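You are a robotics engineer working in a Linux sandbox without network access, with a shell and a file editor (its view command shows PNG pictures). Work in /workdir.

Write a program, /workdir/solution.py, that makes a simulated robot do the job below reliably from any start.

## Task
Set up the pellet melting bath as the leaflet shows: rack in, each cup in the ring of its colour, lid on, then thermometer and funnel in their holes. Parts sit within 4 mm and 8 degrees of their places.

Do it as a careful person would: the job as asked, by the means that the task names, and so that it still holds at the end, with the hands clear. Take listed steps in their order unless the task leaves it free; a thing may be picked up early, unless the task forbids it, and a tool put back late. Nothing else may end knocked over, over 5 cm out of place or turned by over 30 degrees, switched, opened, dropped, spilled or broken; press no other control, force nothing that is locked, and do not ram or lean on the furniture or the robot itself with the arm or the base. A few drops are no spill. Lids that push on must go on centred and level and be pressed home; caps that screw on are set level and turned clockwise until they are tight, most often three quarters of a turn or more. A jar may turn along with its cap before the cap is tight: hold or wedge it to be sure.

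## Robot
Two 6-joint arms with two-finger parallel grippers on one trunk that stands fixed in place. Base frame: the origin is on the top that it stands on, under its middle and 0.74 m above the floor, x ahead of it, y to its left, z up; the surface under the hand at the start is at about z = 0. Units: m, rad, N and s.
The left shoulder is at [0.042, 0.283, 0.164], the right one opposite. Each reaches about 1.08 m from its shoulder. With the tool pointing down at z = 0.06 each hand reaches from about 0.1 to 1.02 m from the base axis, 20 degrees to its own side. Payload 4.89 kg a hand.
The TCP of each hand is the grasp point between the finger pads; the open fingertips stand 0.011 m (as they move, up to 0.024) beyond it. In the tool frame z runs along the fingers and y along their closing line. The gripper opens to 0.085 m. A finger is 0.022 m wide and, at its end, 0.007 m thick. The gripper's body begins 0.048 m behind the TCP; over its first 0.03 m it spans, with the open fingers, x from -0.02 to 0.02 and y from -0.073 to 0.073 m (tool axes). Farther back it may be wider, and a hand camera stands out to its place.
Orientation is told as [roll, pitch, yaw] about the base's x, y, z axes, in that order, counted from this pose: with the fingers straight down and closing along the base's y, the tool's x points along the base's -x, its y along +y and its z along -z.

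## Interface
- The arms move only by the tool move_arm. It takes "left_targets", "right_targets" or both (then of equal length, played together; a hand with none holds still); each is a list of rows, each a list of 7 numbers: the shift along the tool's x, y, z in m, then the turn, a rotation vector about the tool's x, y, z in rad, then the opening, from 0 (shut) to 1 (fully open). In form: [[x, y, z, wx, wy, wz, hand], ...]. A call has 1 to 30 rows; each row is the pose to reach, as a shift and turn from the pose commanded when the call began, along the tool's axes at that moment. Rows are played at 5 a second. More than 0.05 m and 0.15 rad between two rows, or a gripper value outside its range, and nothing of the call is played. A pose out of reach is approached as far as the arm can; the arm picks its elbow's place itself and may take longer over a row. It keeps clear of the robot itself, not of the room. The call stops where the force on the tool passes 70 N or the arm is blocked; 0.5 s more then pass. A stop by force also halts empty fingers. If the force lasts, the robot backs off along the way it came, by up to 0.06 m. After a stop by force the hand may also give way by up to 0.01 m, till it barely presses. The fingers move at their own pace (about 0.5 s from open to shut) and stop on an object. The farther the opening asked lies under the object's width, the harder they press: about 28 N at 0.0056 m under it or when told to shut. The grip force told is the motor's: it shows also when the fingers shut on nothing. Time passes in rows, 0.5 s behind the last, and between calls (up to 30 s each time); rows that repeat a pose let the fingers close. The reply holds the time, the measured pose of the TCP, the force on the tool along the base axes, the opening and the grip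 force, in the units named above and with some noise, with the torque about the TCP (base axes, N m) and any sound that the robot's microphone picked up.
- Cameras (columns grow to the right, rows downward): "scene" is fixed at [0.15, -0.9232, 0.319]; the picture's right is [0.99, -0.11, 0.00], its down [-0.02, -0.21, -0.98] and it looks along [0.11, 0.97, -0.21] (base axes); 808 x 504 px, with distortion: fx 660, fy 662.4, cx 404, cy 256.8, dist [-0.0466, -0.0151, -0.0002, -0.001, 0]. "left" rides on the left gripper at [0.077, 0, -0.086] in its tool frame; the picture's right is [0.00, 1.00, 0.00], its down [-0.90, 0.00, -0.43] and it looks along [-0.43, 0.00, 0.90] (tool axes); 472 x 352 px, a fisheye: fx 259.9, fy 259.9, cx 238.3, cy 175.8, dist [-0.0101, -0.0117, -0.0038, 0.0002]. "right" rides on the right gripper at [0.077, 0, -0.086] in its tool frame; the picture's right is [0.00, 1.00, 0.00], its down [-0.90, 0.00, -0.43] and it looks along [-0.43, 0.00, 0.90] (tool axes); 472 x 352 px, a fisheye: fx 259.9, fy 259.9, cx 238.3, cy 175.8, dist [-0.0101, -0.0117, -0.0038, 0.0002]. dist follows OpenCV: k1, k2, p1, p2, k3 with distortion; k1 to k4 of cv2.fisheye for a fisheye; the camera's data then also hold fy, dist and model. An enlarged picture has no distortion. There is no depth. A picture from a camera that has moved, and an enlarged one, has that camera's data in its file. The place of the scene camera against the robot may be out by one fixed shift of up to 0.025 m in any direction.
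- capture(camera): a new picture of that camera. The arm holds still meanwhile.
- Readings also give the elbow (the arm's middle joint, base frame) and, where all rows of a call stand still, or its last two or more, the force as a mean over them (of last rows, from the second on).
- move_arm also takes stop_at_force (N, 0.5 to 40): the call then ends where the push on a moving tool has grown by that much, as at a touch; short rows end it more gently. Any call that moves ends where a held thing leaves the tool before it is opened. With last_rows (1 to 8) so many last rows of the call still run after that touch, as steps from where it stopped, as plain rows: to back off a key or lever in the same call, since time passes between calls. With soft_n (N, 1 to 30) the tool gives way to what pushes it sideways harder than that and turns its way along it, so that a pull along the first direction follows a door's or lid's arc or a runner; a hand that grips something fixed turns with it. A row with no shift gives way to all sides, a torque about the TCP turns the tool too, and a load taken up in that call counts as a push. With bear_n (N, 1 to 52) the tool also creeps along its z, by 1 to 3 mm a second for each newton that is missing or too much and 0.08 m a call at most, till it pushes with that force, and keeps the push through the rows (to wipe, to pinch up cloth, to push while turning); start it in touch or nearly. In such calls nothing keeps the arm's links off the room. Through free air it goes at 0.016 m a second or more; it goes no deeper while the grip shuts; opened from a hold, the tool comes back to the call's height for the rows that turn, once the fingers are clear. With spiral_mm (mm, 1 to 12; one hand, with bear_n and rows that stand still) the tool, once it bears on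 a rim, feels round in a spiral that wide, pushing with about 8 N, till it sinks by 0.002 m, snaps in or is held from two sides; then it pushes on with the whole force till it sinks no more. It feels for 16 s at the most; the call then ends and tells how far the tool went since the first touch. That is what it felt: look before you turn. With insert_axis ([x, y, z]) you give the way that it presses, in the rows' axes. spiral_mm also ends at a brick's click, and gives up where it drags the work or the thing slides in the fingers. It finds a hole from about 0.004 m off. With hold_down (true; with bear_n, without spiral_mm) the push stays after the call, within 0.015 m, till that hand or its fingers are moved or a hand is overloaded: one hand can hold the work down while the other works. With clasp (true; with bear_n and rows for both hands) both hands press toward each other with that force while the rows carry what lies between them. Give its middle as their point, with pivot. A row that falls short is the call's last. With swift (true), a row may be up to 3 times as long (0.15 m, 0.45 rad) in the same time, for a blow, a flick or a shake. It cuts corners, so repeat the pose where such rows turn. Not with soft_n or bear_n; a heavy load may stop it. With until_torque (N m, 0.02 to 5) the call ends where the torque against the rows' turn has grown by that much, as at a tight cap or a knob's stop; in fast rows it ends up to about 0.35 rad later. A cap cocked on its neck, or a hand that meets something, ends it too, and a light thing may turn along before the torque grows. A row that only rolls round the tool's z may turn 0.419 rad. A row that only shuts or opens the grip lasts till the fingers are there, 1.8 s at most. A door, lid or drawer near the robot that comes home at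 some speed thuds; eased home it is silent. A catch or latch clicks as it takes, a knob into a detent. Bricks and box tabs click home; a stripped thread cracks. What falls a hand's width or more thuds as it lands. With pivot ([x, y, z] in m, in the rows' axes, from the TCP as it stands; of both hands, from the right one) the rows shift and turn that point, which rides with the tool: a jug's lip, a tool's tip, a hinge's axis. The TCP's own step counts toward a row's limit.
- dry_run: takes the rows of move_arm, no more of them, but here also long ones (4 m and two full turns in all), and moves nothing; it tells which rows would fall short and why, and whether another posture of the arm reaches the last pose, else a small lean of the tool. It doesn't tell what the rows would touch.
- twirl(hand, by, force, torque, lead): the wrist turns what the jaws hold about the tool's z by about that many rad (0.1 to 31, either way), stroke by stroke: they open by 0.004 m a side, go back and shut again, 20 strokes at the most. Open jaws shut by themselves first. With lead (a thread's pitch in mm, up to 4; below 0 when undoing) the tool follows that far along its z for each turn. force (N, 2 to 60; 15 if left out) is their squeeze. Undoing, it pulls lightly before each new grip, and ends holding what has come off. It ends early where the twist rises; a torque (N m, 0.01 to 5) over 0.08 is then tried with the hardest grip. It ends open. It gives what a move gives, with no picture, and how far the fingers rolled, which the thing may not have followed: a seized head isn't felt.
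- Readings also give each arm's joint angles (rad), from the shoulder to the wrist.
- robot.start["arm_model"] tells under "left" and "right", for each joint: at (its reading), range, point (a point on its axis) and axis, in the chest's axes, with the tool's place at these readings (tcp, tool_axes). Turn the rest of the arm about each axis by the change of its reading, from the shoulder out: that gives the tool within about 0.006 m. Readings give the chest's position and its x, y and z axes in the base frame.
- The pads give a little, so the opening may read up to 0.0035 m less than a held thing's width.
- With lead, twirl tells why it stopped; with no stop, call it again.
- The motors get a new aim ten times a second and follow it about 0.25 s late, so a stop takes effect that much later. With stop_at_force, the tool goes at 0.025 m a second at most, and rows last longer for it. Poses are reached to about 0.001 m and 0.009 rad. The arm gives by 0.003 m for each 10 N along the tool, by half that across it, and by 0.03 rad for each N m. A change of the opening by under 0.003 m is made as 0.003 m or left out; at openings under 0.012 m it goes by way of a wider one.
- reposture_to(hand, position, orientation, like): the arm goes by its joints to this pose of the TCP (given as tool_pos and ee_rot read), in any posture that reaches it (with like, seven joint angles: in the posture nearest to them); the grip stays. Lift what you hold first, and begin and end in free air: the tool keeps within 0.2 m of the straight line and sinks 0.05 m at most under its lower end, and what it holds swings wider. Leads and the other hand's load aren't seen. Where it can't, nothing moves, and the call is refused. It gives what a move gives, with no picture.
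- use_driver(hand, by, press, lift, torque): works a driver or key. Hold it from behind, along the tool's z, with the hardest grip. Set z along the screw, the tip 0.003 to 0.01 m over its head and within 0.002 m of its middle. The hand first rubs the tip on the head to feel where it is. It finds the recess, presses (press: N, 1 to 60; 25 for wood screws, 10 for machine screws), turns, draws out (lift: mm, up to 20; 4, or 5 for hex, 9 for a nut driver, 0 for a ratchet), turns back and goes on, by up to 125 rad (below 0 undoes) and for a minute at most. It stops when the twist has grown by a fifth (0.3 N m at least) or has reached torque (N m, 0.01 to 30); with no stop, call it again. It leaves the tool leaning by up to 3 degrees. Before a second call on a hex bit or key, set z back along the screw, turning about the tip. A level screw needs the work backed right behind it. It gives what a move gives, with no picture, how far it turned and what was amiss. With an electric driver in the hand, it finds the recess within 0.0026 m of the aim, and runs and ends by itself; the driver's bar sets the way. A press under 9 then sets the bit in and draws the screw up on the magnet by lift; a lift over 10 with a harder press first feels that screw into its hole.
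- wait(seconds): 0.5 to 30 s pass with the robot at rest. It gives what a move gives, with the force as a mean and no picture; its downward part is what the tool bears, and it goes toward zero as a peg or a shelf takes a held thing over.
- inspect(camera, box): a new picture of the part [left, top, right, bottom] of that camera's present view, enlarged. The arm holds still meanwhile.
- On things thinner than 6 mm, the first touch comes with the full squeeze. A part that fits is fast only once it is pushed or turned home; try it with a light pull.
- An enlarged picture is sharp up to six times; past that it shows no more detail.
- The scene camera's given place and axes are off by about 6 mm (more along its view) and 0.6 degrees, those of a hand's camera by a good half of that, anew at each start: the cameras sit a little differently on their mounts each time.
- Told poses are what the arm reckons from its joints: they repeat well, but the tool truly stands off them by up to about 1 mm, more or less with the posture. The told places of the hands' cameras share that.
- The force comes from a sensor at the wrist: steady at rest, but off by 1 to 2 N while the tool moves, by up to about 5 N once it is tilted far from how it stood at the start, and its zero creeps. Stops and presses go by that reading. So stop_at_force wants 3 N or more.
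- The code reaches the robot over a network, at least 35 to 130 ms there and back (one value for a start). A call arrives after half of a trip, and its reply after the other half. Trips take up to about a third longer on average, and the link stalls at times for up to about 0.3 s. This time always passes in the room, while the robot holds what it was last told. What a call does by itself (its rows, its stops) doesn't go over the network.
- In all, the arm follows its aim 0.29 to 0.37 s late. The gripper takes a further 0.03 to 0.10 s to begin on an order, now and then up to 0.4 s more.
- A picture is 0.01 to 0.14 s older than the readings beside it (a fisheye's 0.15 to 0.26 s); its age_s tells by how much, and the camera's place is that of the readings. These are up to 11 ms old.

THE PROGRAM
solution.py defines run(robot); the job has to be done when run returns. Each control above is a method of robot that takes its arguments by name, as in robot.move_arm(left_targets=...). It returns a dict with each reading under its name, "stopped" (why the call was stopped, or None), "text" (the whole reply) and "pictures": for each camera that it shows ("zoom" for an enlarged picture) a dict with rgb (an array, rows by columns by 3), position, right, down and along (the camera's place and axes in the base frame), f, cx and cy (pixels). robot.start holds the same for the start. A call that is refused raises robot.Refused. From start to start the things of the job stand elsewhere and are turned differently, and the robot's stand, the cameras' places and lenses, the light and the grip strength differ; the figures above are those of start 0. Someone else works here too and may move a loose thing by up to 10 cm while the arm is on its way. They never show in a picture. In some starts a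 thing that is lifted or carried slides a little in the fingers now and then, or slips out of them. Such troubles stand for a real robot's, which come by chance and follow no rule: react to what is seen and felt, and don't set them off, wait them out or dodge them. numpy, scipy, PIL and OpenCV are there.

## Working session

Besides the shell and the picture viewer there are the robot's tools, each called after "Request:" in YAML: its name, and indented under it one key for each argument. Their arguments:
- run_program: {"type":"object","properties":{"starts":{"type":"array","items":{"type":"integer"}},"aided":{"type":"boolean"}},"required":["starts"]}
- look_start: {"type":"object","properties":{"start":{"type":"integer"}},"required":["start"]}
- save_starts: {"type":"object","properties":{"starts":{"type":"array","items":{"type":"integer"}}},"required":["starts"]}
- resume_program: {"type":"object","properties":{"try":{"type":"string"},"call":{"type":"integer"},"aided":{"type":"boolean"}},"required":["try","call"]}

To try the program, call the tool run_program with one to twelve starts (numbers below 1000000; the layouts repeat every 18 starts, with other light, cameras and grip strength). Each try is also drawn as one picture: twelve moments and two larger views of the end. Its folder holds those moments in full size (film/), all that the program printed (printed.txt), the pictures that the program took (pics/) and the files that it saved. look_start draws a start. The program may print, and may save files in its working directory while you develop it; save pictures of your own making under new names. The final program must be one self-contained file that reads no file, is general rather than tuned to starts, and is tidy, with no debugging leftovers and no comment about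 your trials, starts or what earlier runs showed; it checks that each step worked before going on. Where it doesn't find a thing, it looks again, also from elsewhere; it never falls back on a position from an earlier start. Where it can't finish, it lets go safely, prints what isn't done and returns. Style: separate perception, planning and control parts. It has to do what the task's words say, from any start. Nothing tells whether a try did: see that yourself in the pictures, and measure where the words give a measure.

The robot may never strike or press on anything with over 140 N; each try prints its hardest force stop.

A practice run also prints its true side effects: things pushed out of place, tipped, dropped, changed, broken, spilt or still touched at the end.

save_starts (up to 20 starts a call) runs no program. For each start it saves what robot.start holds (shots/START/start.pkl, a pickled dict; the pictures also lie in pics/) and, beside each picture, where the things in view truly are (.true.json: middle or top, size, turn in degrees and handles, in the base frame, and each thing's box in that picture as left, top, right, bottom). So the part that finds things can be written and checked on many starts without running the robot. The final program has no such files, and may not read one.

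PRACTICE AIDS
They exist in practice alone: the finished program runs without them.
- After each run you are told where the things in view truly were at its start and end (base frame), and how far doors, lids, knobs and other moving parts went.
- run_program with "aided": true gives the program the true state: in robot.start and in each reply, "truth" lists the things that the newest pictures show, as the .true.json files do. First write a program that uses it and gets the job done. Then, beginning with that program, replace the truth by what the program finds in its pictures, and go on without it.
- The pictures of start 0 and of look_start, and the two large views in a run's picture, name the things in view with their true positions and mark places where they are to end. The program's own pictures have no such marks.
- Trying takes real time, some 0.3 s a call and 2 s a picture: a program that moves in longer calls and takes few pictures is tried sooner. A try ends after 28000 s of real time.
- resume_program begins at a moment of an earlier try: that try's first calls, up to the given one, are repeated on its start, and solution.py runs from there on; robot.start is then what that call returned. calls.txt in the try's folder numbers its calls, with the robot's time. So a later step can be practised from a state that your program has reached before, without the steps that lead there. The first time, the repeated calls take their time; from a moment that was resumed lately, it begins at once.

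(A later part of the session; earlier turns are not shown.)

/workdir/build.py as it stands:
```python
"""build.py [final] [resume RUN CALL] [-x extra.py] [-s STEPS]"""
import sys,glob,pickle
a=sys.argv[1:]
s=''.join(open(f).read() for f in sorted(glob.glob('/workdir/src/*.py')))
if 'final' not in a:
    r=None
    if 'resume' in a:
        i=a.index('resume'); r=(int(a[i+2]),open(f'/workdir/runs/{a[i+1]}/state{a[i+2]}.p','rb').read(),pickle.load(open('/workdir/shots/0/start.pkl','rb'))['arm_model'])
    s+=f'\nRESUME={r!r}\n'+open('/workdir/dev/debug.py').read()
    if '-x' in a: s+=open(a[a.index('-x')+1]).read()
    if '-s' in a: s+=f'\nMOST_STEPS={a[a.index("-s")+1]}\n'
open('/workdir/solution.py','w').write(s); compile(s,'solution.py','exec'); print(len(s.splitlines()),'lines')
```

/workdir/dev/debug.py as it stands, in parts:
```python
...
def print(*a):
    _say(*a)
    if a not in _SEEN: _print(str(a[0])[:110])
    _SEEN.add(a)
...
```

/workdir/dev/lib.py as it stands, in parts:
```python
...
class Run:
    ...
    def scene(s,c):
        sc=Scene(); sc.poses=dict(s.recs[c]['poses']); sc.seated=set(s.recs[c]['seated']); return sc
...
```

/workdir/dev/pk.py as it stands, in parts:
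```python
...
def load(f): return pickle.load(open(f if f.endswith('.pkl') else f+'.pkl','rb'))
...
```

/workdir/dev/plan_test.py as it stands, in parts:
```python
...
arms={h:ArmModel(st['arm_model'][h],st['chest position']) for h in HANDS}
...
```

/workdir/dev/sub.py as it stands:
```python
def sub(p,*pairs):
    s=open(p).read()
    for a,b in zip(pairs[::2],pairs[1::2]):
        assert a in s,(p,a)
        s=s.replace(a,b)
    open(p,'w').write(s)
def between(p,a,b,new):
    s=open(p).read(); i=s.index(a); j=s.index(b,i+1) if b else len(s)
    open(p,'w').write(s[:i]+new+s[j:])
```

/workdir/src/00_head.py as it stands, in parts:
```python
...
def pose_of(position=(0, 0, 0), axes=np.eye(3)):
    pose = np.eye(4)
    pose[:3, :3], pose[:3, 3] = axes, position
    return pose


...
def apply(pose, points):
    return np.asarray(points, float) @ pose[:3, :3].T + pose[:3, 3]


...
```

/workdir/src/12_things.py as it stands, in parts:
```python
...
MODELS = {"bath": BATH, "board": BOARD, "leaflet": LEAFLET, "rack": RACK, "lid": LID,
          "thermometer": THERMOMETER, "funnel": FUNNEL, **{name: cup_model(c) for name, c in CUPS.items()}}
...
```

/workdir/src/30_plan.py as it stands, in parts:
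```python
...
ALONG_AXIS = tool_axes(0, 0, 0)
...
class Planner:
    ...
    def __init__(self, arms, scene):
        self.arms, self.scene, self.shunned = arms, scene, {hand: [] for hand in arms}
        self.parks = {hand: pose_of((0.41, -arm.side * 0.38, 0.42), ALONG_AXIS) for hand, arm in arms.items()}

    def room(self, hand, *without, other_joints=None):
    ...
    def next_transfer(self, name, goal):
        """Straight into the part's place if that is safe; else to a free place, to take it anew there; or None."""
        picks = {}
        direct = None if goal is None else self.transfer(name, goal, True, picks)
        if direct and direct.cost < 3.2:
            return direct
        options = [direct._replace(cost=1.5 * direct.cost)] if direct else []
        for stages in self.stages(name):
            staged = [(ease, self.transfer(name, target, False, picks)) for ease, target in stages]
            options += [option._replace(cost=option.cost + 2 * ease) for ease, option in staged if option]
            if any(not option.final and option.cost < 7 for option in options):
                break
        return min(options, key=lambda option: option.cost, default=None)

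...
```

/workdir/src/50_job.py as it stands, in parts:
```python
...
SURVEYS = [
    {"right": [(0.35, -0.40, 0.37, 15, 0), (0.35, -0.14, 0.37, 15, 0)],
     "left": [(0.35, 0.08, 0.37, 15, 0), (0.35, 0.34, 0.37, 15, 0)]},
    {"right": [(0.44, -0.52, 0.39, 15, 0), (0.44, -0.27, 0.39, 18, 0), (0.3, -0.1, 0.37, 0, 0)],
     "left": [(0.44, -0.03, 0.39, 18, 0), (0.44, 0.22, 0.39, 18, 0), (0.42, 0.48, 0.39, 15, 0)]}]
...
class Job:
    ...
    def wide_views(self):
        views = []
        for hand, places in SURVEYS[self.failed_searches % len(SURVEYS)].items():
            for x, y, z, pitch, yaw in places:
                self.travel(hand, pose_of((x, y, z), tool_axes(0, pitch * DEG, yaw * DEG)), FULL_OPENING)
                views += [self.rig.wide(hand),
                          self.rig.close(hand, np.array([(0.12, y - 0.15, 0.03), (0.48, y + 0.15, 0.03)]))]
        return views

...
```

```bash
cd /workdir && export OMP_NUM_THREADS=1 OPENBLAS_NUM_THREADS=1 && python - <<'E'
exec(open('dev/sub.py').read())
sub('src/30_plan.py',
'''        self.parks = {hand: pose_of((0.41, -arm.side * 0.38, 0.42), ALONG_AXIS) for hand, arm in arms.items()}
''','''        self.parks = {}
        self.choose_parks()

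    def choose_parks(self, name=None):
        """An idle hand waits out at its side; or high up and turned inward, if the part to move is near its foot."""
        for hand, arm in self.arms.items():
            near = name and np.linalg.norm((apply(self.scene.poses[name], MODELS[name].mark) - arm.base)[:2]) < 0.26
            x, y, z = (0.3, 0.28, 0.57) if near else (0.41, 0.38, 0.42)
            self.parks[hand] = pose_of((x, -arm.side * y, z), ALONG_AXIS)
''',
'''        picks = {}
        direct =''','''        self.choose_parks(name)
        picks = {}
        direct =''')
sub('src/50_job.py','''        views = []
        for hand, places in SURVEYS''','''        views = []
        self.planner.choose_parks()
        for hand, places in SURVEYS''')
E
(python dev/plan_test.py 0 1 2 3 4 5 6 7 8 > /tmp/a.txt & python dev/plan_test.py 9 10 11 12 13 14 15 16 17 > /tmp/b.txt; wait; cat /tmp/a.txt /tmp/b.txt)
```

```text
0 rack:l b0 c0.6 | yello:l b0 c1.5 | black:r b0 c0.1 | white:l b0 c0.4 | brown:r b0 c0.1 | lid:r b0 c0.1 | therm:l(stage 261,281) b75 c4.4 | therm:l b30 c1.8 | funne:r b0 c0.3 18s
1 rack:l b0 c0.1 | yello:l b0 c0.1 | black:r b0 c0.2 | white:r b0 c0.2 | brown:l b0 c0.2 | lid:r b0 c0.2 | therm:r(stage 261,381) w16 b90 c6.5 | therm:l b30 c1.7 | funne:l b0 c0.2 13s
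2 rack:l b0 c0.6 | yello:r b0 c0.1 | black:r b0 c0.0 | white:r b-15 c1.0 | brown:r b0 c0.0 | lid:r b0 c0.1 | therm:r b60 c4.8 | funne:r b0 c0.3 15s
3 rack:l b0 c0.2 | yello:l b0 c0.3 | black:r b0 c0.4 | white:r b-15 c1.0 | brown:r b0 c0.2 | lid:r b0 c0.1 | therm:l b30 c2.5 | funne:r b0 c0.3 13s
4 rack:l b0 c0.4 | yello:r b-15 c0.9 | black:r b15 c1.8 | white:l b15 c2.4 | brown:r b0 c0.3 | lid:r b0 c0.1 | therm:l b0 c0.2 | funne:r b0 c0.3 14s
5 rack:l b0 c0.5 | yello:r b0 c0.1 | black:r b0 c0.1 | white:l b0 c1.4 | brown:r b0 c0.0 | lid:r b0 c0.1 | therm:l(stage 261,358) b-90 c4.9 | therm:l b30 c2.0 | funne:r b0 c0.3 20s
6 rack:l b0 c0.2 | yello:r b0 c0.1 | black:l b0 c0.3 | white:l b0 c1.4 | brown:l b0 c0.3 | lid:r b0 c0.1 | therm:l b60 c2.7 | funne:l b0 c0.3 11s
7 rack:r b0 c0.1 | yello:r b0 c0.1 | black:r(stage 509,100) b-105 c6.4 | black:l(stage 399,280) b-60 c2.5 | black:l b0 c0.8 | white:l b0 c1.6 | brown:r b0 c0.1 | lid:r b0 c0.1 | therm:l(stage 261,258) b-90 c3.8 | therm:l b45 c2.0 | funne:r b0 c0.2 35s
8 rack:r b0 c0.4 | yello:r b0 c0.1 | black:l b0 c0.4 | white:r b30 c2.8 | brown:r b0 c0.3 | lid:r b0 c0.1 | therm:l(stage 241,418) w11 b-90 c6.2 | therm:l b30 c1.8 | funne:l b0 c0.3 15s
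9 rack:l b0 c0.5 | yello:l b0 c0.3 | black:r b0 c0.1 | white:r b-15 c1.0 | brown:r b0 c0.2 | lid:r b0 c0.1 | therm:l b60 c2.5 | funne:r b0 c0.3 12s
10 rack:l b0 c0.3 | yello:r b0 c0.1 | black:r b0 c0.1 | white:r b-15 c1.0 | brown:r b0 c0.1 | lid:r b0 c0.1 | therm:l b15 c1.1 | funne:r b0 c0.3 15s
11 rack:l b0 c0.1 | yello:l b0 c0.3 | black:r b-15 c1.0 | white:l b0 c0.1 | brown:l b0 c0.3 | lid:r b0 c0.1 | therm:l b0 c1.2 | funne:l b0 c0.2 12s
12 rack:l b0 c0.4 | yello:r b-15 c0.9 | black:r b0 c0.1 | white:l b0 c0.3 | brown:r b0 c0.2 | lid:r b0 c0.1 | therm:l b60 c2.6 | funne:r b0 c0.3 11s
13 rack:l b0 c0.6 | yello:r b0 c0.1 | black:l b0 c0.2 | white:r b0 c0.2 | brown:l b0 c0.3 | lid:r b0 c0.5 | therm:l b15 c1.0 | funne:l b0 c0.2 9s
14 rack:l b0 c0.2 | yello:r b-15 c1.0 | black:l b0 c0.3 | white:r b-15 c1.0 | brown:l b0 c0.2 | lid:r b0 c0.1 | therm:r(stage 319,325) w11 b-90 c7.8 | therm:l b30 c1.8 | funne:l b0 c0.3 18s
15 rack:l b0 c0.3 | yello:l b0 c1.2 | black:r b0 c0.1 | white:r b-15 c1.0 | brown:r b0 c0.1 | lid:r b0 c0.1 | therm:l(stage 261,281) b-105 c5.4 | therm:l b30 c1.8 | funne:r b0 c0.3 21s
16 rack:l b0 c0.5 | yello:r b0 c0.1 | black:r b0 c0.1 | white:l b0 c1.5 | brown:r b0 c0.0 | lid:r b0 c0.1 | FAIL thermometer 11s
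17 rack:l b0 c0.4 | yello:r b0 c0.1 | black:r b0 c0.1 | white:r b-15 c1.0 | brown:r b0 c0.2 | lid:r b0 c0.1 | therm:l b30 c2.4 | funne:r b0 c0.3 13s
```

```bash
cd /workdir && export OMP_NUM_THREADS=1 OPENBLAS_NUM_THREADS=1 && python dev/plan_why.py thermometer 16 | head -20; python - <<'E'
import json
for k in (16,34):
  for c in ['scene','left']:
    for t in json.load(open(f'/workdir/shots/{k}/pics/000_{c}.true.json'))['things']:
        if 'therm' in t['name'] or t['name']=='melting bath': print(k,c,t)
E
python build.py
```

```text
16 foot [227.28 242.74  10.75] axis [-0.34 -0.92  0.19]
16 scene {'name': 'dial thermometer', 'centre': [0.211, 0.198, 0.02], 'size': [0.038, 0.038, 0.097], 'yaw': -179.0, 'tilt': 79, 'foot_top_z': [-0.008, 0.048], 'box': [299, 283, 343, 301]}
16 scene {'name': 'melting bath', 'centre': [0.346, -0.105, 0.033], 'size': [0.196, 0.128, 0.048], 'yaw': -90.0, 'tilt': 0, 'foot_top_z': [0.009, 0.057], 'box': [408, 194, 499, 257]}
16 left {'name': 'dial thermometer', 'centre': [0.211, 0.198, 0.02], 'size': [0.038, 0.038, 0.097], 'yaw': -179.0, 'tilt': 79, 'foot_top_z': [-0.008, 0.048]}
16 left {'name': 'melting bath', 'centre': [0.346, -0.105, 0.033], 'size': [0.196, 0.128, 0.048], 'yaw': -90.0, 'tilt': 0, 'foot_top_z': [0.009, 0.057], 'box': [-23, -84, 105, 46]}
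34 scene {'name': 'dial thermometer', 'centre': [0.211, 0.198, 0.02], 'size': [0.038, 0.038, 0.097], 'yaw': -179.0, 'tilt': 79, 'foot_top_z': [-0.008, 0.048], 'box': [236, 130, 265, 178]}
34 scene {'name': 'melting bath', 'centre': [0.346, -0.105, 0.033], 'size': [0.196, 0.128, 0.048], 'yaw': -90.0, 'tilt': 0, 'foot_top_z': [0.009, 0.057], 'box': [338, 183, 462, 310]}
34 left {'name': 'dial thermometer', 'centre': [0.211, 0.198, 0.02], 'size': [0.038, 0.038, 0.097], 'yaw': -179.0, 'tilt': 79, 'foot_top_z': [-0.008, 0.048]}
34 left {'name': 'melting bath', 'centre': [0.346, -0.105, 0.033], 'size': [0.196, 0.128, 0.048], 'yaw': -90.0, 'tilt': 0, 'foot_top_z': [0.009, 0.057], 'box': [-27, -82, 122, 58]}
2156 lines
```

Request:
run_program:
  starts: [1,2,8,9,12,14,16,7,4,0,5,15]
  aided: true

```text
start 1: the program ran to its end; ended at 1064 s after 746 calls; force stops 0; side effects: none; picture: runs/015_start1/film.png
truly, at the start (base frame, m): cup rack middle [0.395, 0.24, 0.043], turned -105.0 degrees; white pellet cup middle [0.226, -0.196, 0.039], turned 68.0 degrees; brown pellet cup middle [0.217, 0.066, 0.039], turned 21.0 degrees; yellow pellet cup middle [0.453, -0.018, 0.03], turned 28.0 degrees; black pellet cup middle [0.229, -0.276, 0.039], turned 11.0 degrees; bath lid middle [0.371, -0.216, 0.042], turned -178.0 degrees; dial thermometer middle [0.207, 0.317, 0.015], turned -180.0 degrees; filling funnel middle [0.238, 0.2, 0.068], turned -90.0 degrees; bath leaflet middle [0.601, 0.053, 0.133], turned -90.0 degrees; melting bath middle [0.346, -0.005, 0.033], turned -90.0 degrees; bath board middle [0.31, -0.005, 0.04], turned -90.0 degrees
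truly, at the end (base frame, m): bath lid middle [0.347, -0.004, 0.083], turned -90.0 degrees; dial thermometer middle [0.347, 0.072, 0.076], turned -20.0 degrees; filling funnel middle [0.345, -0.08, 0.082], turned -126.0 degrees; red-jointed horn segment middle [0.413, -0.431, 0.026], turned -109.0 degrees; red-jointed horn segment middle [0.324, -0.469, 0.027], turned -62.0 degrees; red-jointed horn segment middle [0.415, -0.52, 0.027], turned -81.0 degrees; red-jointed horn tip middle [0.333, -0.567, 0.036], turned -125.0 degrees; red-jointed horn segment middle [0.245, -0.496, 0.026], turned -104.0 degrees
Setback: there is no room to look at the thermometer
Setback: there is no room to look at the yellow cup
Setback: there is no room to look at the brown cup
Setback: something has moved: lid, yellow cup, white cup
Setback: the yellow cup isn't where it should be
Setback: the hand met something on its way to the black cup
Setback: something has moved: bath
Setback: something has moved: bath, yellow cup
Setback: the rack isn't where it was
Setback: something has moved: bath, lid, yellow cup
Setback: something has moved: lid, thermometer
Setback: there is no safe way to move the thermometer
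Setback: something has moved: funnel
The bath is set up.

start 2: the program ran to its end; ended at 584 s after 404 calls; force stops 0; side effects: none; picture: runs/015_start2/film.png
truly, at the start (base frame, m): cup rack middle [0.393, 0.163, 0.039], turned 94.0 degrees; white pellet cup middle [0.242, -0.428, 0.039], turned 86.0 degrees; brown pellet cup middle [0.203, -0.176, 0.039], turned 43.0 degrees; yellow pellet cup middle [0.211, -0.254, 0.039], turned 103.0 degrees; black pellet cup middle [0.452, -0.165, 0.03], turned 97.0 degrees; bath lid middle [0.346, -0.35, 0.042], turned -90.0 degrees; dial thermometer middle [0.202, 0.224, 0.015], turned 170.0 degrees; filling funnel middle [0.238, 0.1, 0.068], turned -90.0 degrees; bath leaflet middle [0.599, -0.113, 0.133], turned -92.0 degrees; melting bath middle [0.346, -0.105, 0.033], turned -90.0 degrees; bath board middle [0.31, -0.105, 0.04], turned -90.0 degrees; red-jointed horn segment middle [0.413, -0.531, 0.026], turned -109.0 degrees
truly, at the end (base frame, m): bath lid middle [0.347, -0.106, 0.083], turned -90.0 degrees; dial thermometer middle [0.347, -0.031, 0.076], turned 20.0 degrees; filling funnel middle [0.347, -0.182, 0.082], turned -137.0 degrees; red-jointed horn segment middle [0.413, -0.531, 0.026], turned -109.0 degrees; red-jointed horn segment middle [0.324, -0.569, 0.027], turned -62.0 degrees
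Setback: there is no room to look at the rack
Setback: there is no room to look at the thermometer
Setback: there is no room to look at the black cup
Setback: something has moved: brown cup
Setback: something has moved: bath
The bath is set up.

start 8: the program ran to its end; ended at 747 s after 530 calls; force stops 0; side effects: none; picture: runs/015_start8/film.png
truly, at the start (base frame, m): cup rack middle [0.339, 0.114, 0.039], turned 0.0 degrees; white pellet cup middle [0.155, -0.337, 0.039], turned 6.0 degrees; brown pellet cup middle [0.162, 0.053, 0.039], turned -124.0 degrees; yellow pellet cup middle [0.19, -0.147, 0.039], turned 26.0 degrees; black pellet cup middle [0.18, -0.078, 0.039], turned 108.0 degrees; bath lid middle [0.296, -0.3, 0.042], turned -90.0 degrees; dial thermometer middle [0.201, 0.287, 0.017], turned 32.0 degrees; filling funnel middle [0.188, 0.15, 0.068], turned -90.0 degrees; bath leaflet middle [0.56, -0.024, 0.133], turned -91.0 degrees; melting bath middle [0.296, -0.055, 0.033], turned -90.0 degrees; bath board middle [0.26, -0.055, 0.04], turned -90.0 degrees
truly, at the end (base frame, m): cup rack middle [0.297, -0.055, 0.05], turned -90.0 degrees; white pellet cup middle [0.383, 0.364, 0.03], turned 120.0 degrees; brown pellet cup middle [0.162, 0.053, 0.039], turned -124.0 degrees; yellow pellet cup middle [0.323, -0.02, 0.046], turned 57.0 degrees; black pellet cup middle [0.324, -0.092, 0.046], turned 46.0 degrees; bath lid middle [0.296, -0.3, 0.042], turned -90.0 degrees; dial thermometer middle [0.201, 0.287, 0.017], turned 32.0 degrees; filling funnel middle [0.188, 0.15, 0.068], turned -90.0 degrees; bath board middle [0.26, -0.055, 0.04], turned -90.0 degrees
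Setback: there is no room to look at the rack
Setback: there is no room to look at the thermometer
Setback: there is no room to look at the yellow cup
Setback: the rack isn't where it should be
Setback: something has moved: funnel, brown cup
Setback: something has moved: thermometer, black cup
Setback: the yellow cup isn't where it should be
Setback: something has moved: black cup, brown cup
Setback: something has moved: brown cup
Setback: the white cup can't be put down as it is held
Setback: the right hand finds no clear way
Not in place: white cup, brown cup, lid, thermometer, funnel

start 9: the program ran to its end; ended at 1466 s after 1133 calls; force stops 0; side effects: none; picture: runs/015_start9/film.png
truly, at the start (base frame, m): cup rack middle [0.376, 0.181, 0.043], turned 89.0 degrees; white pellet cup middle [0.231, -0.44, 0.039], turned -26.0 degrees; brown pellet cup middle [0.203, 0.022, 0.039], turned 50.0 degrees; yellow pellet cup middle [0.207, -0.088, 0.039], turned -178.0 degrees; black pellet cup middle [0.205, -0.193, 0.039], turned -79.0 degrees; bath lid middle [0.346, -0.35, 0.042], turned -90.0 degrees; filling funnel middle [0.238, 0.1, 0.068], turned -90.0 degrees; bath leaflet middle [0.603, -0.012, 0.133], turned -89.0 degrees; melting bath middle [0.346, -0.105, 0.033], turned -90.0 degrees
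truly, at the end (base frame, m): cup rack middle [0.346, -0.105, 0.05], turned -90.0 degrees; bath lid middle [0.347, -0.106, 0.083], turned -90.0 degrees; dial thermometer middle [0.347, -0.031, 0.076], turned -5.0 degrees; filling funnel middle [0.238, 0.1, 0.068], turned -90.0 degrees; red-jointed horn segment middle [0.413, -0.531, 0.026], turned -109.0 degrees; red-jointed horn segment middle [0.324, -0.569, 0.027], turned -62.0 degrees
Setback: there is no room to look at the thermometer
Setback: there is no room to look at the yellow cup
Setback: something has moved: yellow cup
Setback: the yellow cup isn't where it should be
Setback: something has moved: black cup
Setback: the fingers missed the yellow cup
Setback: something has moved: thermometer
Setback: not in sight: thermometer
Setback: the thermometer isn't where it should be
Not in place: thermometer, funnel

start 12: the program ran to its end; ended at 1742 s after 1219 calls; force stops 0; side effects: none; picture: runs/015_start12/film.png
truly, at the start (base frame, m): cup rack middle [0.394, 0.092, 0.039], turned -172.0 degrees; white pellet cup middle [0.201, -0.062, 0.039], turned -6.0 degrees; brown pellet cup middle [0.219, 0.001, 0.039], turned 14.0 degrees; yellow pellet cup middle [0.208, -0.316, 0.039], turned 155.0 degrees; black pellet cup middle [0.458, -0.276, 0.03], turned -82.0 degrees; bath lid middle [0.346, -0.35, 0.042], turned -90.0 degrees; dial thermometer middle [0.213, 0.215, 0.015], turned -64.0 degrees; filling funnel middle [0.238, 0.1, 0.068], turned -90.0 degrees; bath leaflet middle [0.605, -0.09, 0.133], turned -90.0 degrees; red-jointed horn segment middle [0.413, -0.531, 0.026], turned -109.0 degrees; melting bath middle [0.346, -0.105, 0.033], turned -90.0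 degrees
truly, at the end (base frame, m): cup rack middle [0.346, -0.106, 0.05], turned -90.0 degrees; white pellet cup middle [0.32, -0.069, 0.046], turned -38.0 degrees; brown pellet cup middle [0.361, -0.259, 0.039], turned -44.0 degrees; yellow pellet cup middle [0.374, -0.069, 0.046], turned 140.0 degrees; black pellet cup middle [0.373, -0.141, 0.046], turned -143.0 degrees; bath lid middle [0.417, 0.439, 0.033], turned -94.0 degrees; dial thermometer middle [0.335, 0.07, 0.02], turned 131.0 degrees; filling funnel middle [0.238, 0.1, 0.068], turned -90.0 degrees; red-jointed horn segment middle [0.413, -0.531, 0.026], turned -109.0 degrees; red-jointed horn segment middle [0.324, -0.569, 0.027], turned -62.0 degrees
Setback: there is no room to look at the rack
Setback: there is no room to look at the thermometer
Setback: there is no room to look at the white cup
Setback: something has moved: bath
Setback: something has moved: white cup
Setback: the white cup isn't where it should be
Setback: something has moved: brown cup
Setback: something has moved: funnel
Setback: the thermometer doesn't go in
Setback: something has moved: lid
Setback: the lid doesn't go in
Setback: the bath isn't in sight
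Setback: there is no room to look at the yellow cup
Setback: there is no room to look at the black cup
Setback: the hand met something on its way to the yellow cup
Setback: there is no safe way to move the rack
Setback: something has moved: rack
Not in place: rack, yellow cup, black cup, white cup, brown cup, lid, thermometer, funnel

start 14: the program ran to its end; ended at 1399 s after 1082 calls; force stops 0; side effects: none; picture: runs/015_start14/film.png
truly, at the start (base frame, m): cup rack middle [0.384, 0.17, 0.043], turned -46.0 degrees; white pellet cup middle [0.205, -0.29, 0.039], turned -113.0 degrees; brown pellet cup middle [0.457, 0.003, 0.03], turned -149.0 degrees; yellow pellet cup middle [0.232, -0.391, 0.039], turned -178.0 degrees; black pellet cup middle [0.232, -0.027, 0.039], turned 7.0 degrees; bath lid middle [0.346, -0.3, 0.042], turned -90.0 degrees; dial thermometer middle [0.212, 0.29, 0.016], turned 109.0 degrees; filling funnel middle [0.238, 0.15, 0.068], turned -90.0 degrees; bath leaflet middle [0.616, -0.053, 0.133], turned -91.0 degrees; melting bath middle [0.346, -0.055, 0.033], turned -90.0 degrees; bath board middle [0.31, -0.055, 0.04], turned -90.0 degrees
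truly, at the end (base frame, m): cup rack middle [0.346, -0.055, 0.05], turned -90.0 degrees; white pellet cup middle [0.319, -0.019, 0.046], turned -144.0 degrees; brown pellet cup middle [0.32, -0.091, 0.046], turned -99.0 degrees; yellow pellet cup middle [0.373, -0.019, 0.046], turned -117.0 degrees; black pellet cup middle [0.373, -0.091, 0.046], turned 23.0 degrees; bath lid middle [0.346, -0.3, 0.042], turned -90.0 degrees; dial thermometer middle [0.212, 0.29, 0.016], turned 109.0 degrees; filling funnel middle [0.238, 0.15, 0.068], turned -90.0 degrees; red-jointed horn segment middle [0.413, -0.481, 0.026], turned -109.0 degrees; red-jointed horn segment middle [0.324, -0.519, 0.027], turned -62.0 degrees; red-jointed horn segment middle [0.415, -0.57, 0.027], turned -81.0 degrees
Setback: there is no room to look at the thermometer
Setback: there is no room to look at the brown cup
Setback: the left arm didn't get through: stopped in row 8 (left hand): the held thing left the tool; the comm
Setback: something has moved: bath, lid, thermometer
Setback: the brown cup isn't where it should be
Setback: not in sight: brown cup
Not in place: brown cup, lid, thermometer, funnel

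start 16: the program ran to its end; ended at 610 s after 413 calls; force stops 0; side effects: none; picture: runs/015_start16/film.png
truly, at the start (base frame, m): cup rack middle [0.398, 0.202, 0.039], turned 158.0 degrees; white pellet cup middle [0.205, -0.383, 0.039], turned -4.0 degrees; brown pellet cup middle [0.455, -0.217, 0.03], turned 89.0 degrees; yellow pellet cup middle [0.235, -0.15, 0.039], turned 0.0 degrees; black pellet cup middle [0.206, -0.074, 0.039], turned 91.0 degrees; bath lid middle [0.346, -0.35, 0.042], turned -90.0 degrees; dial thermometer middle [0.211, 0.198, 0.02], turned -179.0 degrees; filling funnel middle [0.238, 0.1, 0.068], turned -90.0 degrees; bath leaflet middle [0.604, -0.123, 0.133], turned -90.0 degrees; melting bath middle [0.346, -0.105, 0.033], turned -90.0 degrees; bath board middle [0.31, -0.105, 0.04], turned -90.0 degrees
truly, at the end (base frame, m): bath lid middle [0.346, -0.106, 0.083], turned -89.0 degrees; dial thermometer middle [0.345, -0.03, 0.076], turned 49.0 degrees; filling funnel middle [0.347, -0.182, 0.082], turned -137.0 degrees; red-jointed horn segment middle [0.413, -0.531, 0.026], turned -109.0 degrees; red-jointed horn segment middle [0.324, -0.569, 0.027], turned -62.0 degrees
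Setback: there is no room to look at the rack
Setback: there is no room to look at the thermometer
Setback: the brown cup isn't where it should be
Setback: something has moved: funnel
Setback: something has moved: thermometer
The bath is set up.

start 7: the program ran to its end; ended at 445 s after 347 calls; force stops 0; side effects: none; picture: runs/015_start7/film.png
truly, at the start (base frame, m): cup rack middle [0.379, 0.019, 0.043], turned -54.0 degrees; white pellet cup middle [0.215, -0.389, 0.039], turned -36.0 degrees; brown pellet cup middle [0.215, -0.085, 0.039], turned -168.0 degrees; yellow pellet cup middle [0.219, -0.194, 0.039], turned -62.0 degrees; black pellet cup middle [0.159, -0.279, 0.019], turned 90.0 degrees; bath lid middle [0.346, -0.45, 0.042], turned -90.0 degrees; dial thermometer middle [0.2, 0.137, 0.015], turned 135.0 degrees; filling funnel middle [0.238, 0.0, 0.068], turned -90.0 degrees; bath leaflet middle [0.591, -0.21, 0.133], turned -90.0 degrees; melting bath middle [0.346, -0.205, 0.033], turned -90.0 degrees; bath board middle [0.31, -0.205, 0.04], turned -90.0 degrees; red-jointed horn segment middle [0.413, -0.631, 0.026], turned -109.0 degrees; red-jointed horn segment middle [0.324, -0.669, 0.027], turned -62.0 degrees
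truly, at the end (base frame, m): cup rack middle [0.347, -0.205, 0.05], turned -90.0 degrees; white pellet cup middle [0.215, -0.389, 0.039], turned -36.0 degrees; brown pellet cup middle [0.215, -0.085, 0.039], turned -168.0 degrees; yellow pellet cup middle [0.374, -0.169, 0.046], turned -107.0 degrees; black pellet cup middle [0.322, -0.039, 0.028], turned 135.0 degrees; bath lid middle [0.346, -0.45, 0.042], turned -90.0 degrees; dial thermometer middle [0.2, 0.137, 0.015], turned 135.0 degrees; filling funnel middle [0.238, 0.0, 0.068], turned -90.0 degrees; bath leaflet middle [0.591, -0.21, 0.133], turned -90.0 degrees; bath board middle [0.31, -0.205, 0.04], turned -90.0 degrees; melting bath middle [0.346, -0.205, 0.033], turned -90.0 degrees
Setback: there is no room to look at the rack
Setback: there is no room to look at the funnel
Setback: there is no room to look at the thermometer
Setback: there is no room to look at the black cup
Setback: there is no room to look at the brown cup
Setback: something has moved: thermometer, black cup
Setback: something has moved: funnel, brown cup
Setback: something has moved: brown cup
Setback: something has moved: funnel, thermometer
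Setback: the right hand finds no clear way
Not in place: black cup, white cup, brown cup, lid, thermometer, funnel

start 4: the program ran to its end; ended at 1435 s after 985 calls; force stops 0; side effects: none; picture: runs/015_start4/film.png
truly, at the start (base frame, m): cup rack middle [0.324, 0.227, 0.039], turned -17.0 degrees; white pellet cup middle [0.175, -0.38, 0.039], turned 31.0 degrees; brown pellet cup middle [0.159, 0.003, 0.039], turned 89.0 degrees; yellow pellet cup middle [0.154, -0.251, 0.039], turned 16.0 degrees; black pellet cup middle [0.173, -0.314, 0.039], turned 44.0 degrees; bath lid middle [0.296, -0.35, 0.042], turned -90.0 degrees; dial thermometer middle [0.188, 0.195, 0.062], turned -90.0 degrees; filling funnel middle [0.188, 0.1, 0.068], turned -90.0 degrees; bath leaflet middle [0.503, -0.203, 0.133], turned -92.0 degrees; melting bath middle [0.296, -0.105, 0.033], turned -90.0 degrees; bath board middle [0.26, -0.105, 0.04], turned -90.0 degrees
truly, at the end (base frame, m): cup rack middle [0.296, -0.106, 0.05], turned -90.0 degrees; bath lid middle [0.296, -0.105, 0.083], turned -90.0 degrees; dial thermometer middle [0.294, -0.028, 0.076], turned -107.0 degrees; filling funnel middle [0.187, 0.099, 0.068], turned -90.0 degrees; bath leaflet middle [0.503, -0.203, 0.133], turned -92.0 degrees; red-jointed horn segment middle [0.363, -0.531, 0.026], turned -109.0 degrees
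Setback: there is no room to look at the rack
Setback: something has moved: thermometer
Setback: the rack isn't where it should be
Setback: something has moved: white cup
Setback: something has moved: lid, black cup
Setback: something has moved: bath, black cup, rack
Setback: something has moved: black cup, white cup
Setback: the yellow cup can't be put down as it is held
Setback: something has moved: lid, white cup
Setback: something has moved: lid
Setback: the black cup isn't where it should be
Not in place: funnel

start 0: the program ran to its end; ended at 282 s after 197 calls; force stops 0; side effects: none; picture: runs/015_start0/film.png
truly, at the start (base frame, m): cup rack middle [0.377, 0.183, 0.039], turned 81.0 degrees; white pellet cup middle [0.248, -0.119, 0.039], turned -87.0 degrees; brown pellet cup middle [0.212, -0.03, 0.039], turned -112.0 degrees; yellow pellet cup middle [0.212, -0.411, 0.039], turned -97.0 degrees; black pellet cup middle [0.205, -0.247, 0.039], turned 36.0 degrees; bath lid middle [0.346, -0.35, 0.042], turned -90.0 degrees; dial thermometer middle [0.25, 0.227, 0.015], turned 4.0 degrees; filling funnel middle [0.238, 0.1, 0.068], turned -90.0 degrees; bath leaflet middle [0.587, -0.149, 0.133], turned -84.0 degrees; melting bath middle [0.346, -0.105, 0.033], turned -90.0 degrees; bath board middle [0.31, -0.105, 0.04], turned -90.0 degrees
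truly, at the end (base frame, m): cup rack middle [0.346, -0.105, 0.05], turned -90.0 degrees; white pellet cup middle [0.248, -0.119, 0.039], turned -87.0 degrees; brown pellet cup middle [0.212, -0.03, 0.039], turned -112.0 degrees; yellow pellet cup middle [0.212, -0.411, 0.039], turned -97.0 degrees; black pellet cup middle [0.205, -0.247, 0.039], turned 36.0 degrees; bath lid middle [0.346, -0.35, 0.042], turned -90.0 degrees; dial thermometer middle [0.25, 0.227, 0.015], turned 4.0 degrees; filling funnel middle [0.238, 0.1, 0.068], turned -90.0 degrees; red-jointed horn segment middle [0.245, -0.596, 0.026], turned -104.0 degrees; red-jointed horn segment middle [0.324, -0.569, 0.027], turned -62.0 degrees; red-jointed horn segment middle [0.413, -0.531, 0.026], turned -109.0 degrees; red-jointed horn segment middle [0.244, -0.686, 0.027], turned -71.0 degrees; red-jointed horn tip middle [0.333, -0.667, 0.036], turned -125.0 degrees; red-jointed horn segment middle [0.415, -0.62, 0.027], turned -81.0 degrees; melting bath middle [0.346, -0.105, 0.033], turned -90.0 degrees; red-jointed horn segment middle [0.411, -0.706, 0.026], turned -64.0 degrees
Setback: there is no room to look at the rack
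Setback: there is no room to look at the thermometer
Setback: the left arm didn't get through: stopped in row 6 (left hand): the held thing left the tool; the comm
Setback: something has moved: brown cup, white cup
Setback: something has moved: black cup
Setback: the left hand finds no clear way
Not in place: yellow cup, black cup, white cup, brown cup, lid, thermometer, funnel

start 5: the program ran to its end; ended at 554 s after 380 calls; force stops 0; side effects: none; picture: runs/015_start5/film.png
truly, at the start (base frame, m): cup rack middle [0.378, 0.182, 0.039], turned 49.0 degrees; white pellet cup middle [0.217, -0.4, 0.039], turned -85.0 degrees; brown pellet cup middle [0.234, -0.092, 0.039], turned -15.0 degrees; yellow pellet cup middle [0.223, -0.253, 0.039], turned 48.0 degrees; black pellet cup middle [0.235, -0.19, 0.039], turned -90.0 degrees; bath lid middle [0.346, -0.35, 0.042], turned -90.0 degrees; dial thermometer middle [0.208, 0.229, 0.015], turned -166.0 degrees; filling funnel middle [0.238, 0.1, 0.068], turned -90.0 degrees; bath leaflet middle [0.616, -0.154, 0.133], turned -91.0 degrees; melting bath middle [0.346, -0.105, 0.033], turned -90.0 degrees; bath board middle [0.31, -0.105, 0.04], turned -90.0 degrees; red-jointed horn segment middle [0.413, -0.531, 0.026], turned -109.0 degrees
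truly, at the end (base frame, m): cup rack middle [0.346, -0.105, 0.05], turned -90.0 degrees; white pellet cup middle [0.217, -0.4, 0.039], turned -85.0 degrees; brown pellet cup middle [0.234, -0.092, 0.039], turned -15.0 degrees; yellow pellet cup middle [0.374, -0.069, 0.046], turned 33.0 degrees; black pellet cup middle [0.374, -0.141, 0.046], turned -105.0 degrees; bath lid middle [0.346, -0.35, 0.042], turned -90.0 degrees; dial thermometer middle [0.208, 0.229, 0.015], turned -166.0 degrees; filling funnel middle [0.238, 0.1, 0.068], turned -90.0 degrees; red-jointed horn segment middle [0.245, -0.596, 0.026], turned -104.0 degrees; red-jointed horn segment middle [0.324, -0.569, 0.027], turned -62.0 degrees; red-jointed horn segment middle [0.413, -0.531, 0.026], turned -109.0 degrees; red-jointed horn segment middle [0.244, -0.686, 0.027], turned -71.0 degrees; red-jointed horn tip middle [0.333, -0.667, 0.036], turned -125.0 degrees; red-jointed horn segment middle [0.415, -0.62, 0.027], turned -81.0 degrees; melting bath middle [0.346, -0.105, 0.033], turned -90.0 degrees; bath board middle [0.31, -0.105, 0.04], turned -90.0 degrees
Setback: there is no room to look at the rack
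Setback: there is no room to look at the thermometer
Setback: there is no room to look at the yellow cup
Setback: something has moved: white cup
Setback: something has moved: bath, yellow cup, black cup, brown cup
Setback: something has moved: bath
Setback: something has moved: bath, brown cup, white cup
Setback: the white cup isn't where it should be
Setback: the left hand finds no clear way
Not in place: white cup, brown cup, lid, thermometer, funnel

start 15: the program ran to its end; ended at 507 s after 353 calls; force stops 0; side effects: none; picture: runs/015_start15/film.png
truly, at the start (base frame, m): cup rack middle [0.356, 0.244, 0.039], turned -106.0 degrees; white pellet cup middle [0.238, -0.418, 0.039], turned 140.0 degrees; brown pellet cup middle [0.207, -0.097, 0.039], turned 89.0 degrees; yellow pellet cup middle [0.208, -0.345, 0.039], turned 41.0 degrees; black pellet cup middle [0.219, -0.277, 0.039], turned -77.0 degrees; bath lid middle [0.346, -0.35, 0.042], turned -90.0 degrees; dial thermometer middle [0.22, 0.249, 0.015], turned 84.0 degrees; filling funnel middle [0.238, 0.1, 0.068], turned -90.0 degrees; bath leaflet middle [0.571, -0.152, 0.133], turned -85.0 degrees; melting bath middle [0.346, -0.105, 0.033], turned -90.0 degrees; bath board middle [0.31, -0.105, 0.04], turned -90.0 degrees; red-jointed horn segment middle [0.413, -0.531, 0.026], turned -109.0 degrees
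truly, at the end (base frame, m): bath lid middle [0.346, -0.105, 0.083], turned -89.0 degrees; dial thermometer middle [0.345, -0.029, 0.076], turned 153.0 degrees; filling funnel middle [0.346, -0.18, 0.082], turned -136.0 degrees; red-jointed horn segment middle [0.413, -0.531, 0.026], turned -109.0 degrees; bath leaflet middle [0.571, -0.152, 0.133], turned -85.0 degrees; red-jointed horn segment middle [0.324, -0.569, 0.027], turned -62.0 degrees
Setback: there is no room to look at the rack
Setback: there is no room to look at the thermometer
Setback: something has moved: thermometer
The bath is set up.
```

```bash
cd /workdir && grep -h calibrated runs/015_start*/log.txt | cut -c1-200; for s in 0 5 7 8; do echo == $s; awk '!/finds no clear way/ || c++<3' runs/015_start$s/log.txt | tail -22 | cut -c1-190; done
```

```text
[42|8|73]  calibrated [array([-0.3, -0.1,  1.6]), array([ 0.2, -1.2,  4.8])] err=[-3.9 -5.5  0.3] tilt 0.4/0 dyaw -0.1 leaflet err=[-2.7  0.6  0.2] tilt 0.1/0 dyaw 0.4
[42|8|79]  calibrated [array([-0.8,  0.3,  3. ]), array([ 1.2, -0.7,  6.6])] err=[5.2 0.4 0.4] tilt 0.1/0 dyaw -0.1 leaflet err=[ 1.4 -1.4  1.7] tilt 0.0/0 dyaw 0.5
[42|8|77]  calibrated [array([-1. ,  1. ,  3.6]), array([ 2.5, -2.5, -3.8])] err=[-1.7 -1.9 -0.2] tilt 0.2/0 dyaw -0.2 leaflet err=[ 0.1  1.9 -0.1] tilt 0.0/0 dyaw -0.6
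[42|8|74]  calibrated [array([ 0.5, -0.6,  3.3]), array([-1.3, -0.3, -0. ])] err=[-1.7  0.5  0.5] tilt 0.0/0 dyaw -0.0 leaflet err=[ 0.3 -1.9  0.7] tilt 0.1/0 dyaw 0.2
[42|7|66]  calibrated [array([-0. , -0.1, -2.1]), array([-1.1,  1.3,  4. ])] err=[ 1.2 -0.   0.3] tilt 0.1/0 dyaw 0.0 leaflet err=[ 2.9 -1.5  0.2] tilt 0.0/0 dyaw -0.4
[42|8|74]  calibrated [array([ 0.2, -0.3,  5.5]), array([ 0.6, -1.3,  0.9])] err=[ 0.2 -1.1  0.1] tilt 0.2/0 dyaw -0.1 leaflet err=[ 1.7  2.  -0. ] tilt 0.0/0 dyaw 0.6
[42|8|85]  calibrated [array([-0.2,  0.3, -2.9]), array([ 0.5,  0.8, -0.4])] err=[ 0.2 -1.8 -0. ] tilt 0.1/0 dyaw -0.1 leaflet err=[ 2.2 -2.2  0.3] tilt 0.0/0 dyaw -0.4
[42|8|86]  calibrated [array([-3.9,  0.2, -0.6]), array([-0.1,  0.1, -3.1])] err=[-0.9 -3.2 -0.1] tilt 0.1/0 dyaw -0.0 leaflet err=[-0.2 -5.3 -0.6] tilt 0.1/0 dyaw 0.1
[42|8|75]  calibrated [array([ 3.2, -2.4, -1.7]), array([ 0.4, -0.1,  5.3])] err=[-3.2 -2.   0.5] tilt 0.2/0 dyaw -0.0 leaflet err=[-2.3  4.6  1.5] tilt 0.0/0 dyaw 0.5
[42|8|74]  calibrated [array([-1.1,  2.3, -4.8]), array([-0.4,  1.8, -4.1])] err=[-0.4  2.2 -0.2] tilt 0.1/0 dyaw -0.0 leaflet err=[ 2.   2.3 -1.6] tilt 0.1/0 dyaw -0.1
[42|8|78]  calibrated [array([-0.7, -0.9,  4.2]), array([ 0.1, -0.2,  1.4])] err=[-3.7 -3.3  0.1] tilt 0.1/0 dyaw -0.1 leaflet err=[-2.  -5.3  0.4] tilt 0.0/0 dyaw -0.2
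[42|8|90]  calibrated [array([ 0.2, -0.3, -3.2]), array([-1.7, -0.5,  0.5])] err=[-0.7 -5.6 -0. ] tilt 0.2/0 dyaw -0.2 leaflet err=[0.7 1.5 0.1] tilt 0.1/0 dyaw 0.2
== 0
[159|30|279]  judge rack True [0.1 0.1]
[160|30|280]  gone brown cup err=[-4.1 -5.4 -0.3] tilt 0.0/0
[160|30|280]  gone white cup err=[-2.5 -6.4  0. ] tilt 0.0/0
[160|30|280] Setback: something has moved: brown cup, white cup
[182|35|312] PLAN yellow cup left final w=38 lean=0 open=60 cost=1.51 (1.27,0.08)
[185|35|317]    dry left [11, 12] of 13
[185|35|317]  REHEARSAL FAILED at pick [ 207.3 -416.7   69.8] [ -0.  -0. -10.]
[185|38|320] PLAN yellow cup left final w=38 lean=0 open=60 cost=1.54 (1.28,0.08)
[186|38|322]    dry left [9, 10, 11, 12] of 13
[186|38|322]  REHEARSAL FAILED at pick [ 207.3 -416.7   69.8] [ -0.  -0. -10.]
[186|41|328] PLAN yellow cup left final w=38 lean=0 open=60 cost=1.59 (1.30,0.08)
[187|41|330]    dry left [9, 10, 11, 12] of 13
[187|41|330]  REHEARSAL FAILED at pick [ 207.3 -416.7   69.8] [ -0.  -0. -10.]
[187|45|339] PLAN yellow cup left final w=38 lean=0 open=60 cost=1.67 (1.33,0.18)
[193|45|349]  track yellow cup True 0.65 err=[ 0.5 -2.5 -0.2] tilt 0.0/0
[194|46|351]  gone black cup err=[-4.1 -5.6  0.3] tilt 0.0/0
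[194|46|351] Setback: something has moved: black cup
[195|46|354] Setback: the left hand finds no clear way
[195|46|354] Setback: the left hand finds no clear way
[195|46|354] Setback: the left hand finds no clear way
[197|46|359] Not in place: yellow cup, black cup, white cup, brown cup, lid, thermometer, funnel
[197|46|359] END 282.3
== 5
[336|66|592]  held yellow cup 0.50 change [-0.1  0.1  0.2] [-0.  0. -0.] err=[-1.6 -1.6  0.8] tilt 0.3/0
[338|66|600]  lower: 0.5 mm left [0.4, 0.1, 0.6] True
[342|66|604]  track yellow cup True 0.68 err=[-1.8 -2.   0.8] tilt 0.2/0
[342|66|604]  judge yellow cup True [1. 0.]
[343|67|607] PLAN black cup right final w=38 lean=0 open=60 cost=0.08 (0.01,0.02)
[348|67|611]  track black cup True 0.71 err=[-2.1 -1.4  0.3] tilt 0.0/0
[351|68|614]  track black cup True 0.76 err=[-2.1 -1.4  0.7] tilt 0.1/0
[356|68|625]  held black cup 0.66 change [-0.3 -1.4 -0.1] [-0.   0.5  0. ] err=[-1.8 -1.1  0.6] tilt 0.6/0
[359|68|629]  held black cup 0.81 change [-0.  -0.3  0.4] [0.  0.1 0. ] err=[-2.7 -1.1  0.7] tilt 0.5/1
[360|68|630]  track rack True 0.78 err=[-2.6 -1.   0.4] tilt 0.2/0 dyaw 0.1
[362|68|634]  held black cup 0.72 change [ 0.8 -0.1 -0.4] [ 0.2 -0.  -0. ] err=[-2.8 -1.1  0.2] tilt 0.1/1
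[364|68|641]  lower: 0.7 mm left [-0.2, 0.2, 0.9] True
[368|69|646]  track black cup True 0.69 err=[-3.3 -1.2  0.7] tilt 0.2/0
[368|69|646]  judge black cup True [0.4 0. ]
[369|72|650] PLAN white cup left final w=38 lean=0 open=60 cost=1.46 (1.23,0.10)
[377|73|662]  track white cup False 0.21 err=[-3.2 -2.1  0.1] tilt 0.0/0
[377|73|662] Setback: the white cup isn't where it should be
[378|73|665] Setback: the left hand finds no clear way
[378|73|665] Setback: the left hand finds no clear way
[378|73|665] Setback: the left hand finds no clear way
[380|74|670] Not in place: white cup, brown cup, lid, thermometer, funnel
[380|74|670] END 554.4
== 7
[264|64|460] PLAN black cup right stage [298.8 -61.2  27.6] w=38 lean=60 open=60 cost=5.89 (0.80,0.77)
[269|64|468]  track black cup True 0.74 err=[-2.9  1.7 -1.3] tilt 96.8/90
[272|65|472]  track black cup True 0.66 err=[-2.   1.4 -0.1] tilt 96.4/90
[276|65|481]    extra {'the right upper arm leant on something, up to 17 N': ''}
[277|65|482]  held black cup 0.77 change [ 0.5  0.9 -0.6] [-0.1 -1.7  0.9] err=[-1.7  0.6  0.9] tilt 94.1/91
[279|65|488]    extra {'the right upper arm leant on something, up to 15 N': ''}
[280|65|489]  held black cup 0.73 change [0.2 0.4 0.1] [ 0.1 -0.3 -0. ] err=[-2.1 -0.4  0.4] tilt 90.5/94
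[282|65|495]  held black cup 0.75 change [-0.4 -0.3 -0.3] [-0.1 -0.1  0. ] err=[-2.7 -1.   0.9] tilt 89.7/95
[284|65|500]  lower: 3.1 mm left [-0.2, 0.2, 3.1] True
[288|66|505]  track black cup True 0.74 err=[-1.6  0.4  1.2] tilt 88.1/90
[289|66|506]  gone brown cup err=[-3.1  4.2 -0.6] tilt 26.8/0
[289|66|506] Setback: something has moved: brown cup
[308|69|531] PLAN black cup right final w=38 lean=30 open=60 cost=2.59 (0.99,1.08)
[315|69|539]  track black cup True 0.42 err=[-2.3  0.2  0.6] tilt 95.2/90
[316|69|540]  gone funnel err=[-11.3  -4.8   6.2] tilt 24.5/0
[316|69|541]  gone thermometer err=[ 6.4  0.6 -1.8] tilt 81.4/85
[316|69|541] Setback: something has moved: funnel, thermometer
[317|69|543] Setback: the right hand finds no clear way
[318|70|544] Setback: the right hand finds no clear way
[319|70|545] Setback: the right hand finds no clear way
[347|70|565] Not in place: black cup, white cup, brown cup, lid, thermometer, funnel
[347|70|565] END 444.9
== 8
[490|81|797]  lower: 0.9 mm left [0.3, -0.7, 0.8] True
[494|81|802]  track black cup True 0.71 err=[-3.4 -3.8 -0.4] tilt 0.1/0
[494|81|802]  judge black cup True [0.6 0. ]
[495|84|806] PLAN white cup right final w=38 lean=30 open=60 cost=3.07 (1.36,1.24)
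[500|84|813]  track white cup True 0.82 err=[-1.2  5.  -0.7] tilt 0.0/0
[503|84|816]  track white cup True 0.82 err=[-1.4  4.6 -1. ] tilt 0.1/0
[506|84|822]    TRUTH MOVED white pellet cup [0.155, -0.337, 0.039] 0 -> [0.152, -0.336, 0.039] 2
[508|84|827]  held white cup 0.75 change [-0.3 -3.6 -0.2] [-0.9 -0.2  0.5] err=[-1.5  5.6 -1. ] tilt 1.3/2
[511|84|836]  held white cup 0.72 change [-0.1 -0.6  1.2] [ 0.1  0.5 -0. ] err=[-2.1 -4.3 -2.5] tilt 0.3/0
[512|85|837]  track rack True 0.74 err=[-3.7 -4.4 -1.8] tilt 0.1/0 dyaw -0.0
[514|85|841]  held white cup 0.46 change [ 5.7 -0.8 -5.7] [ 0.   0.3 -0. ] err=[-10.2  -5.7   0.3] tilt 0.6/0
[516|85|845]  held white cup 0.46 change [ 4.7 -0.7 -4.5] [-0.   0.6 -0. ] err=[-16.3  -6.4   1.7] tilt 0.8/1
[516|85|845] Setback: the white cup can't be put down as it is held
[520|89|868]  held white cup 0.55 change [-10.7   1.6  10.7] [ 0.  -0.4 -0.1] err=[-2.  -4.5 -2. ] tilt 0.7/2
[522|90|873]  held white cup 0.46 change [ 0.2  0.1 -1.3] [-0.5 -0.1  0. ] err=[-2.8 -3.8 -1. ] tilt 0.2/1
[524|90|882]  lower: -0.7 mm left [-0.1, 1.0, 2.9] True
[528|90|886]  track white cup True 0.56 err=[-3.8 -3.7 -1.2] tilt 0.0/0
[529|90|888] Setback: the right hand finds no clear way
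[530|90|892] Setback: the right hand finds no clear way
[530|91|892] Setback: the right hand finds no clear way
[530|97|906] Not in place: white cup, brown cup, lid, thermometer, funnel
[530|97|906] END 747.1
```

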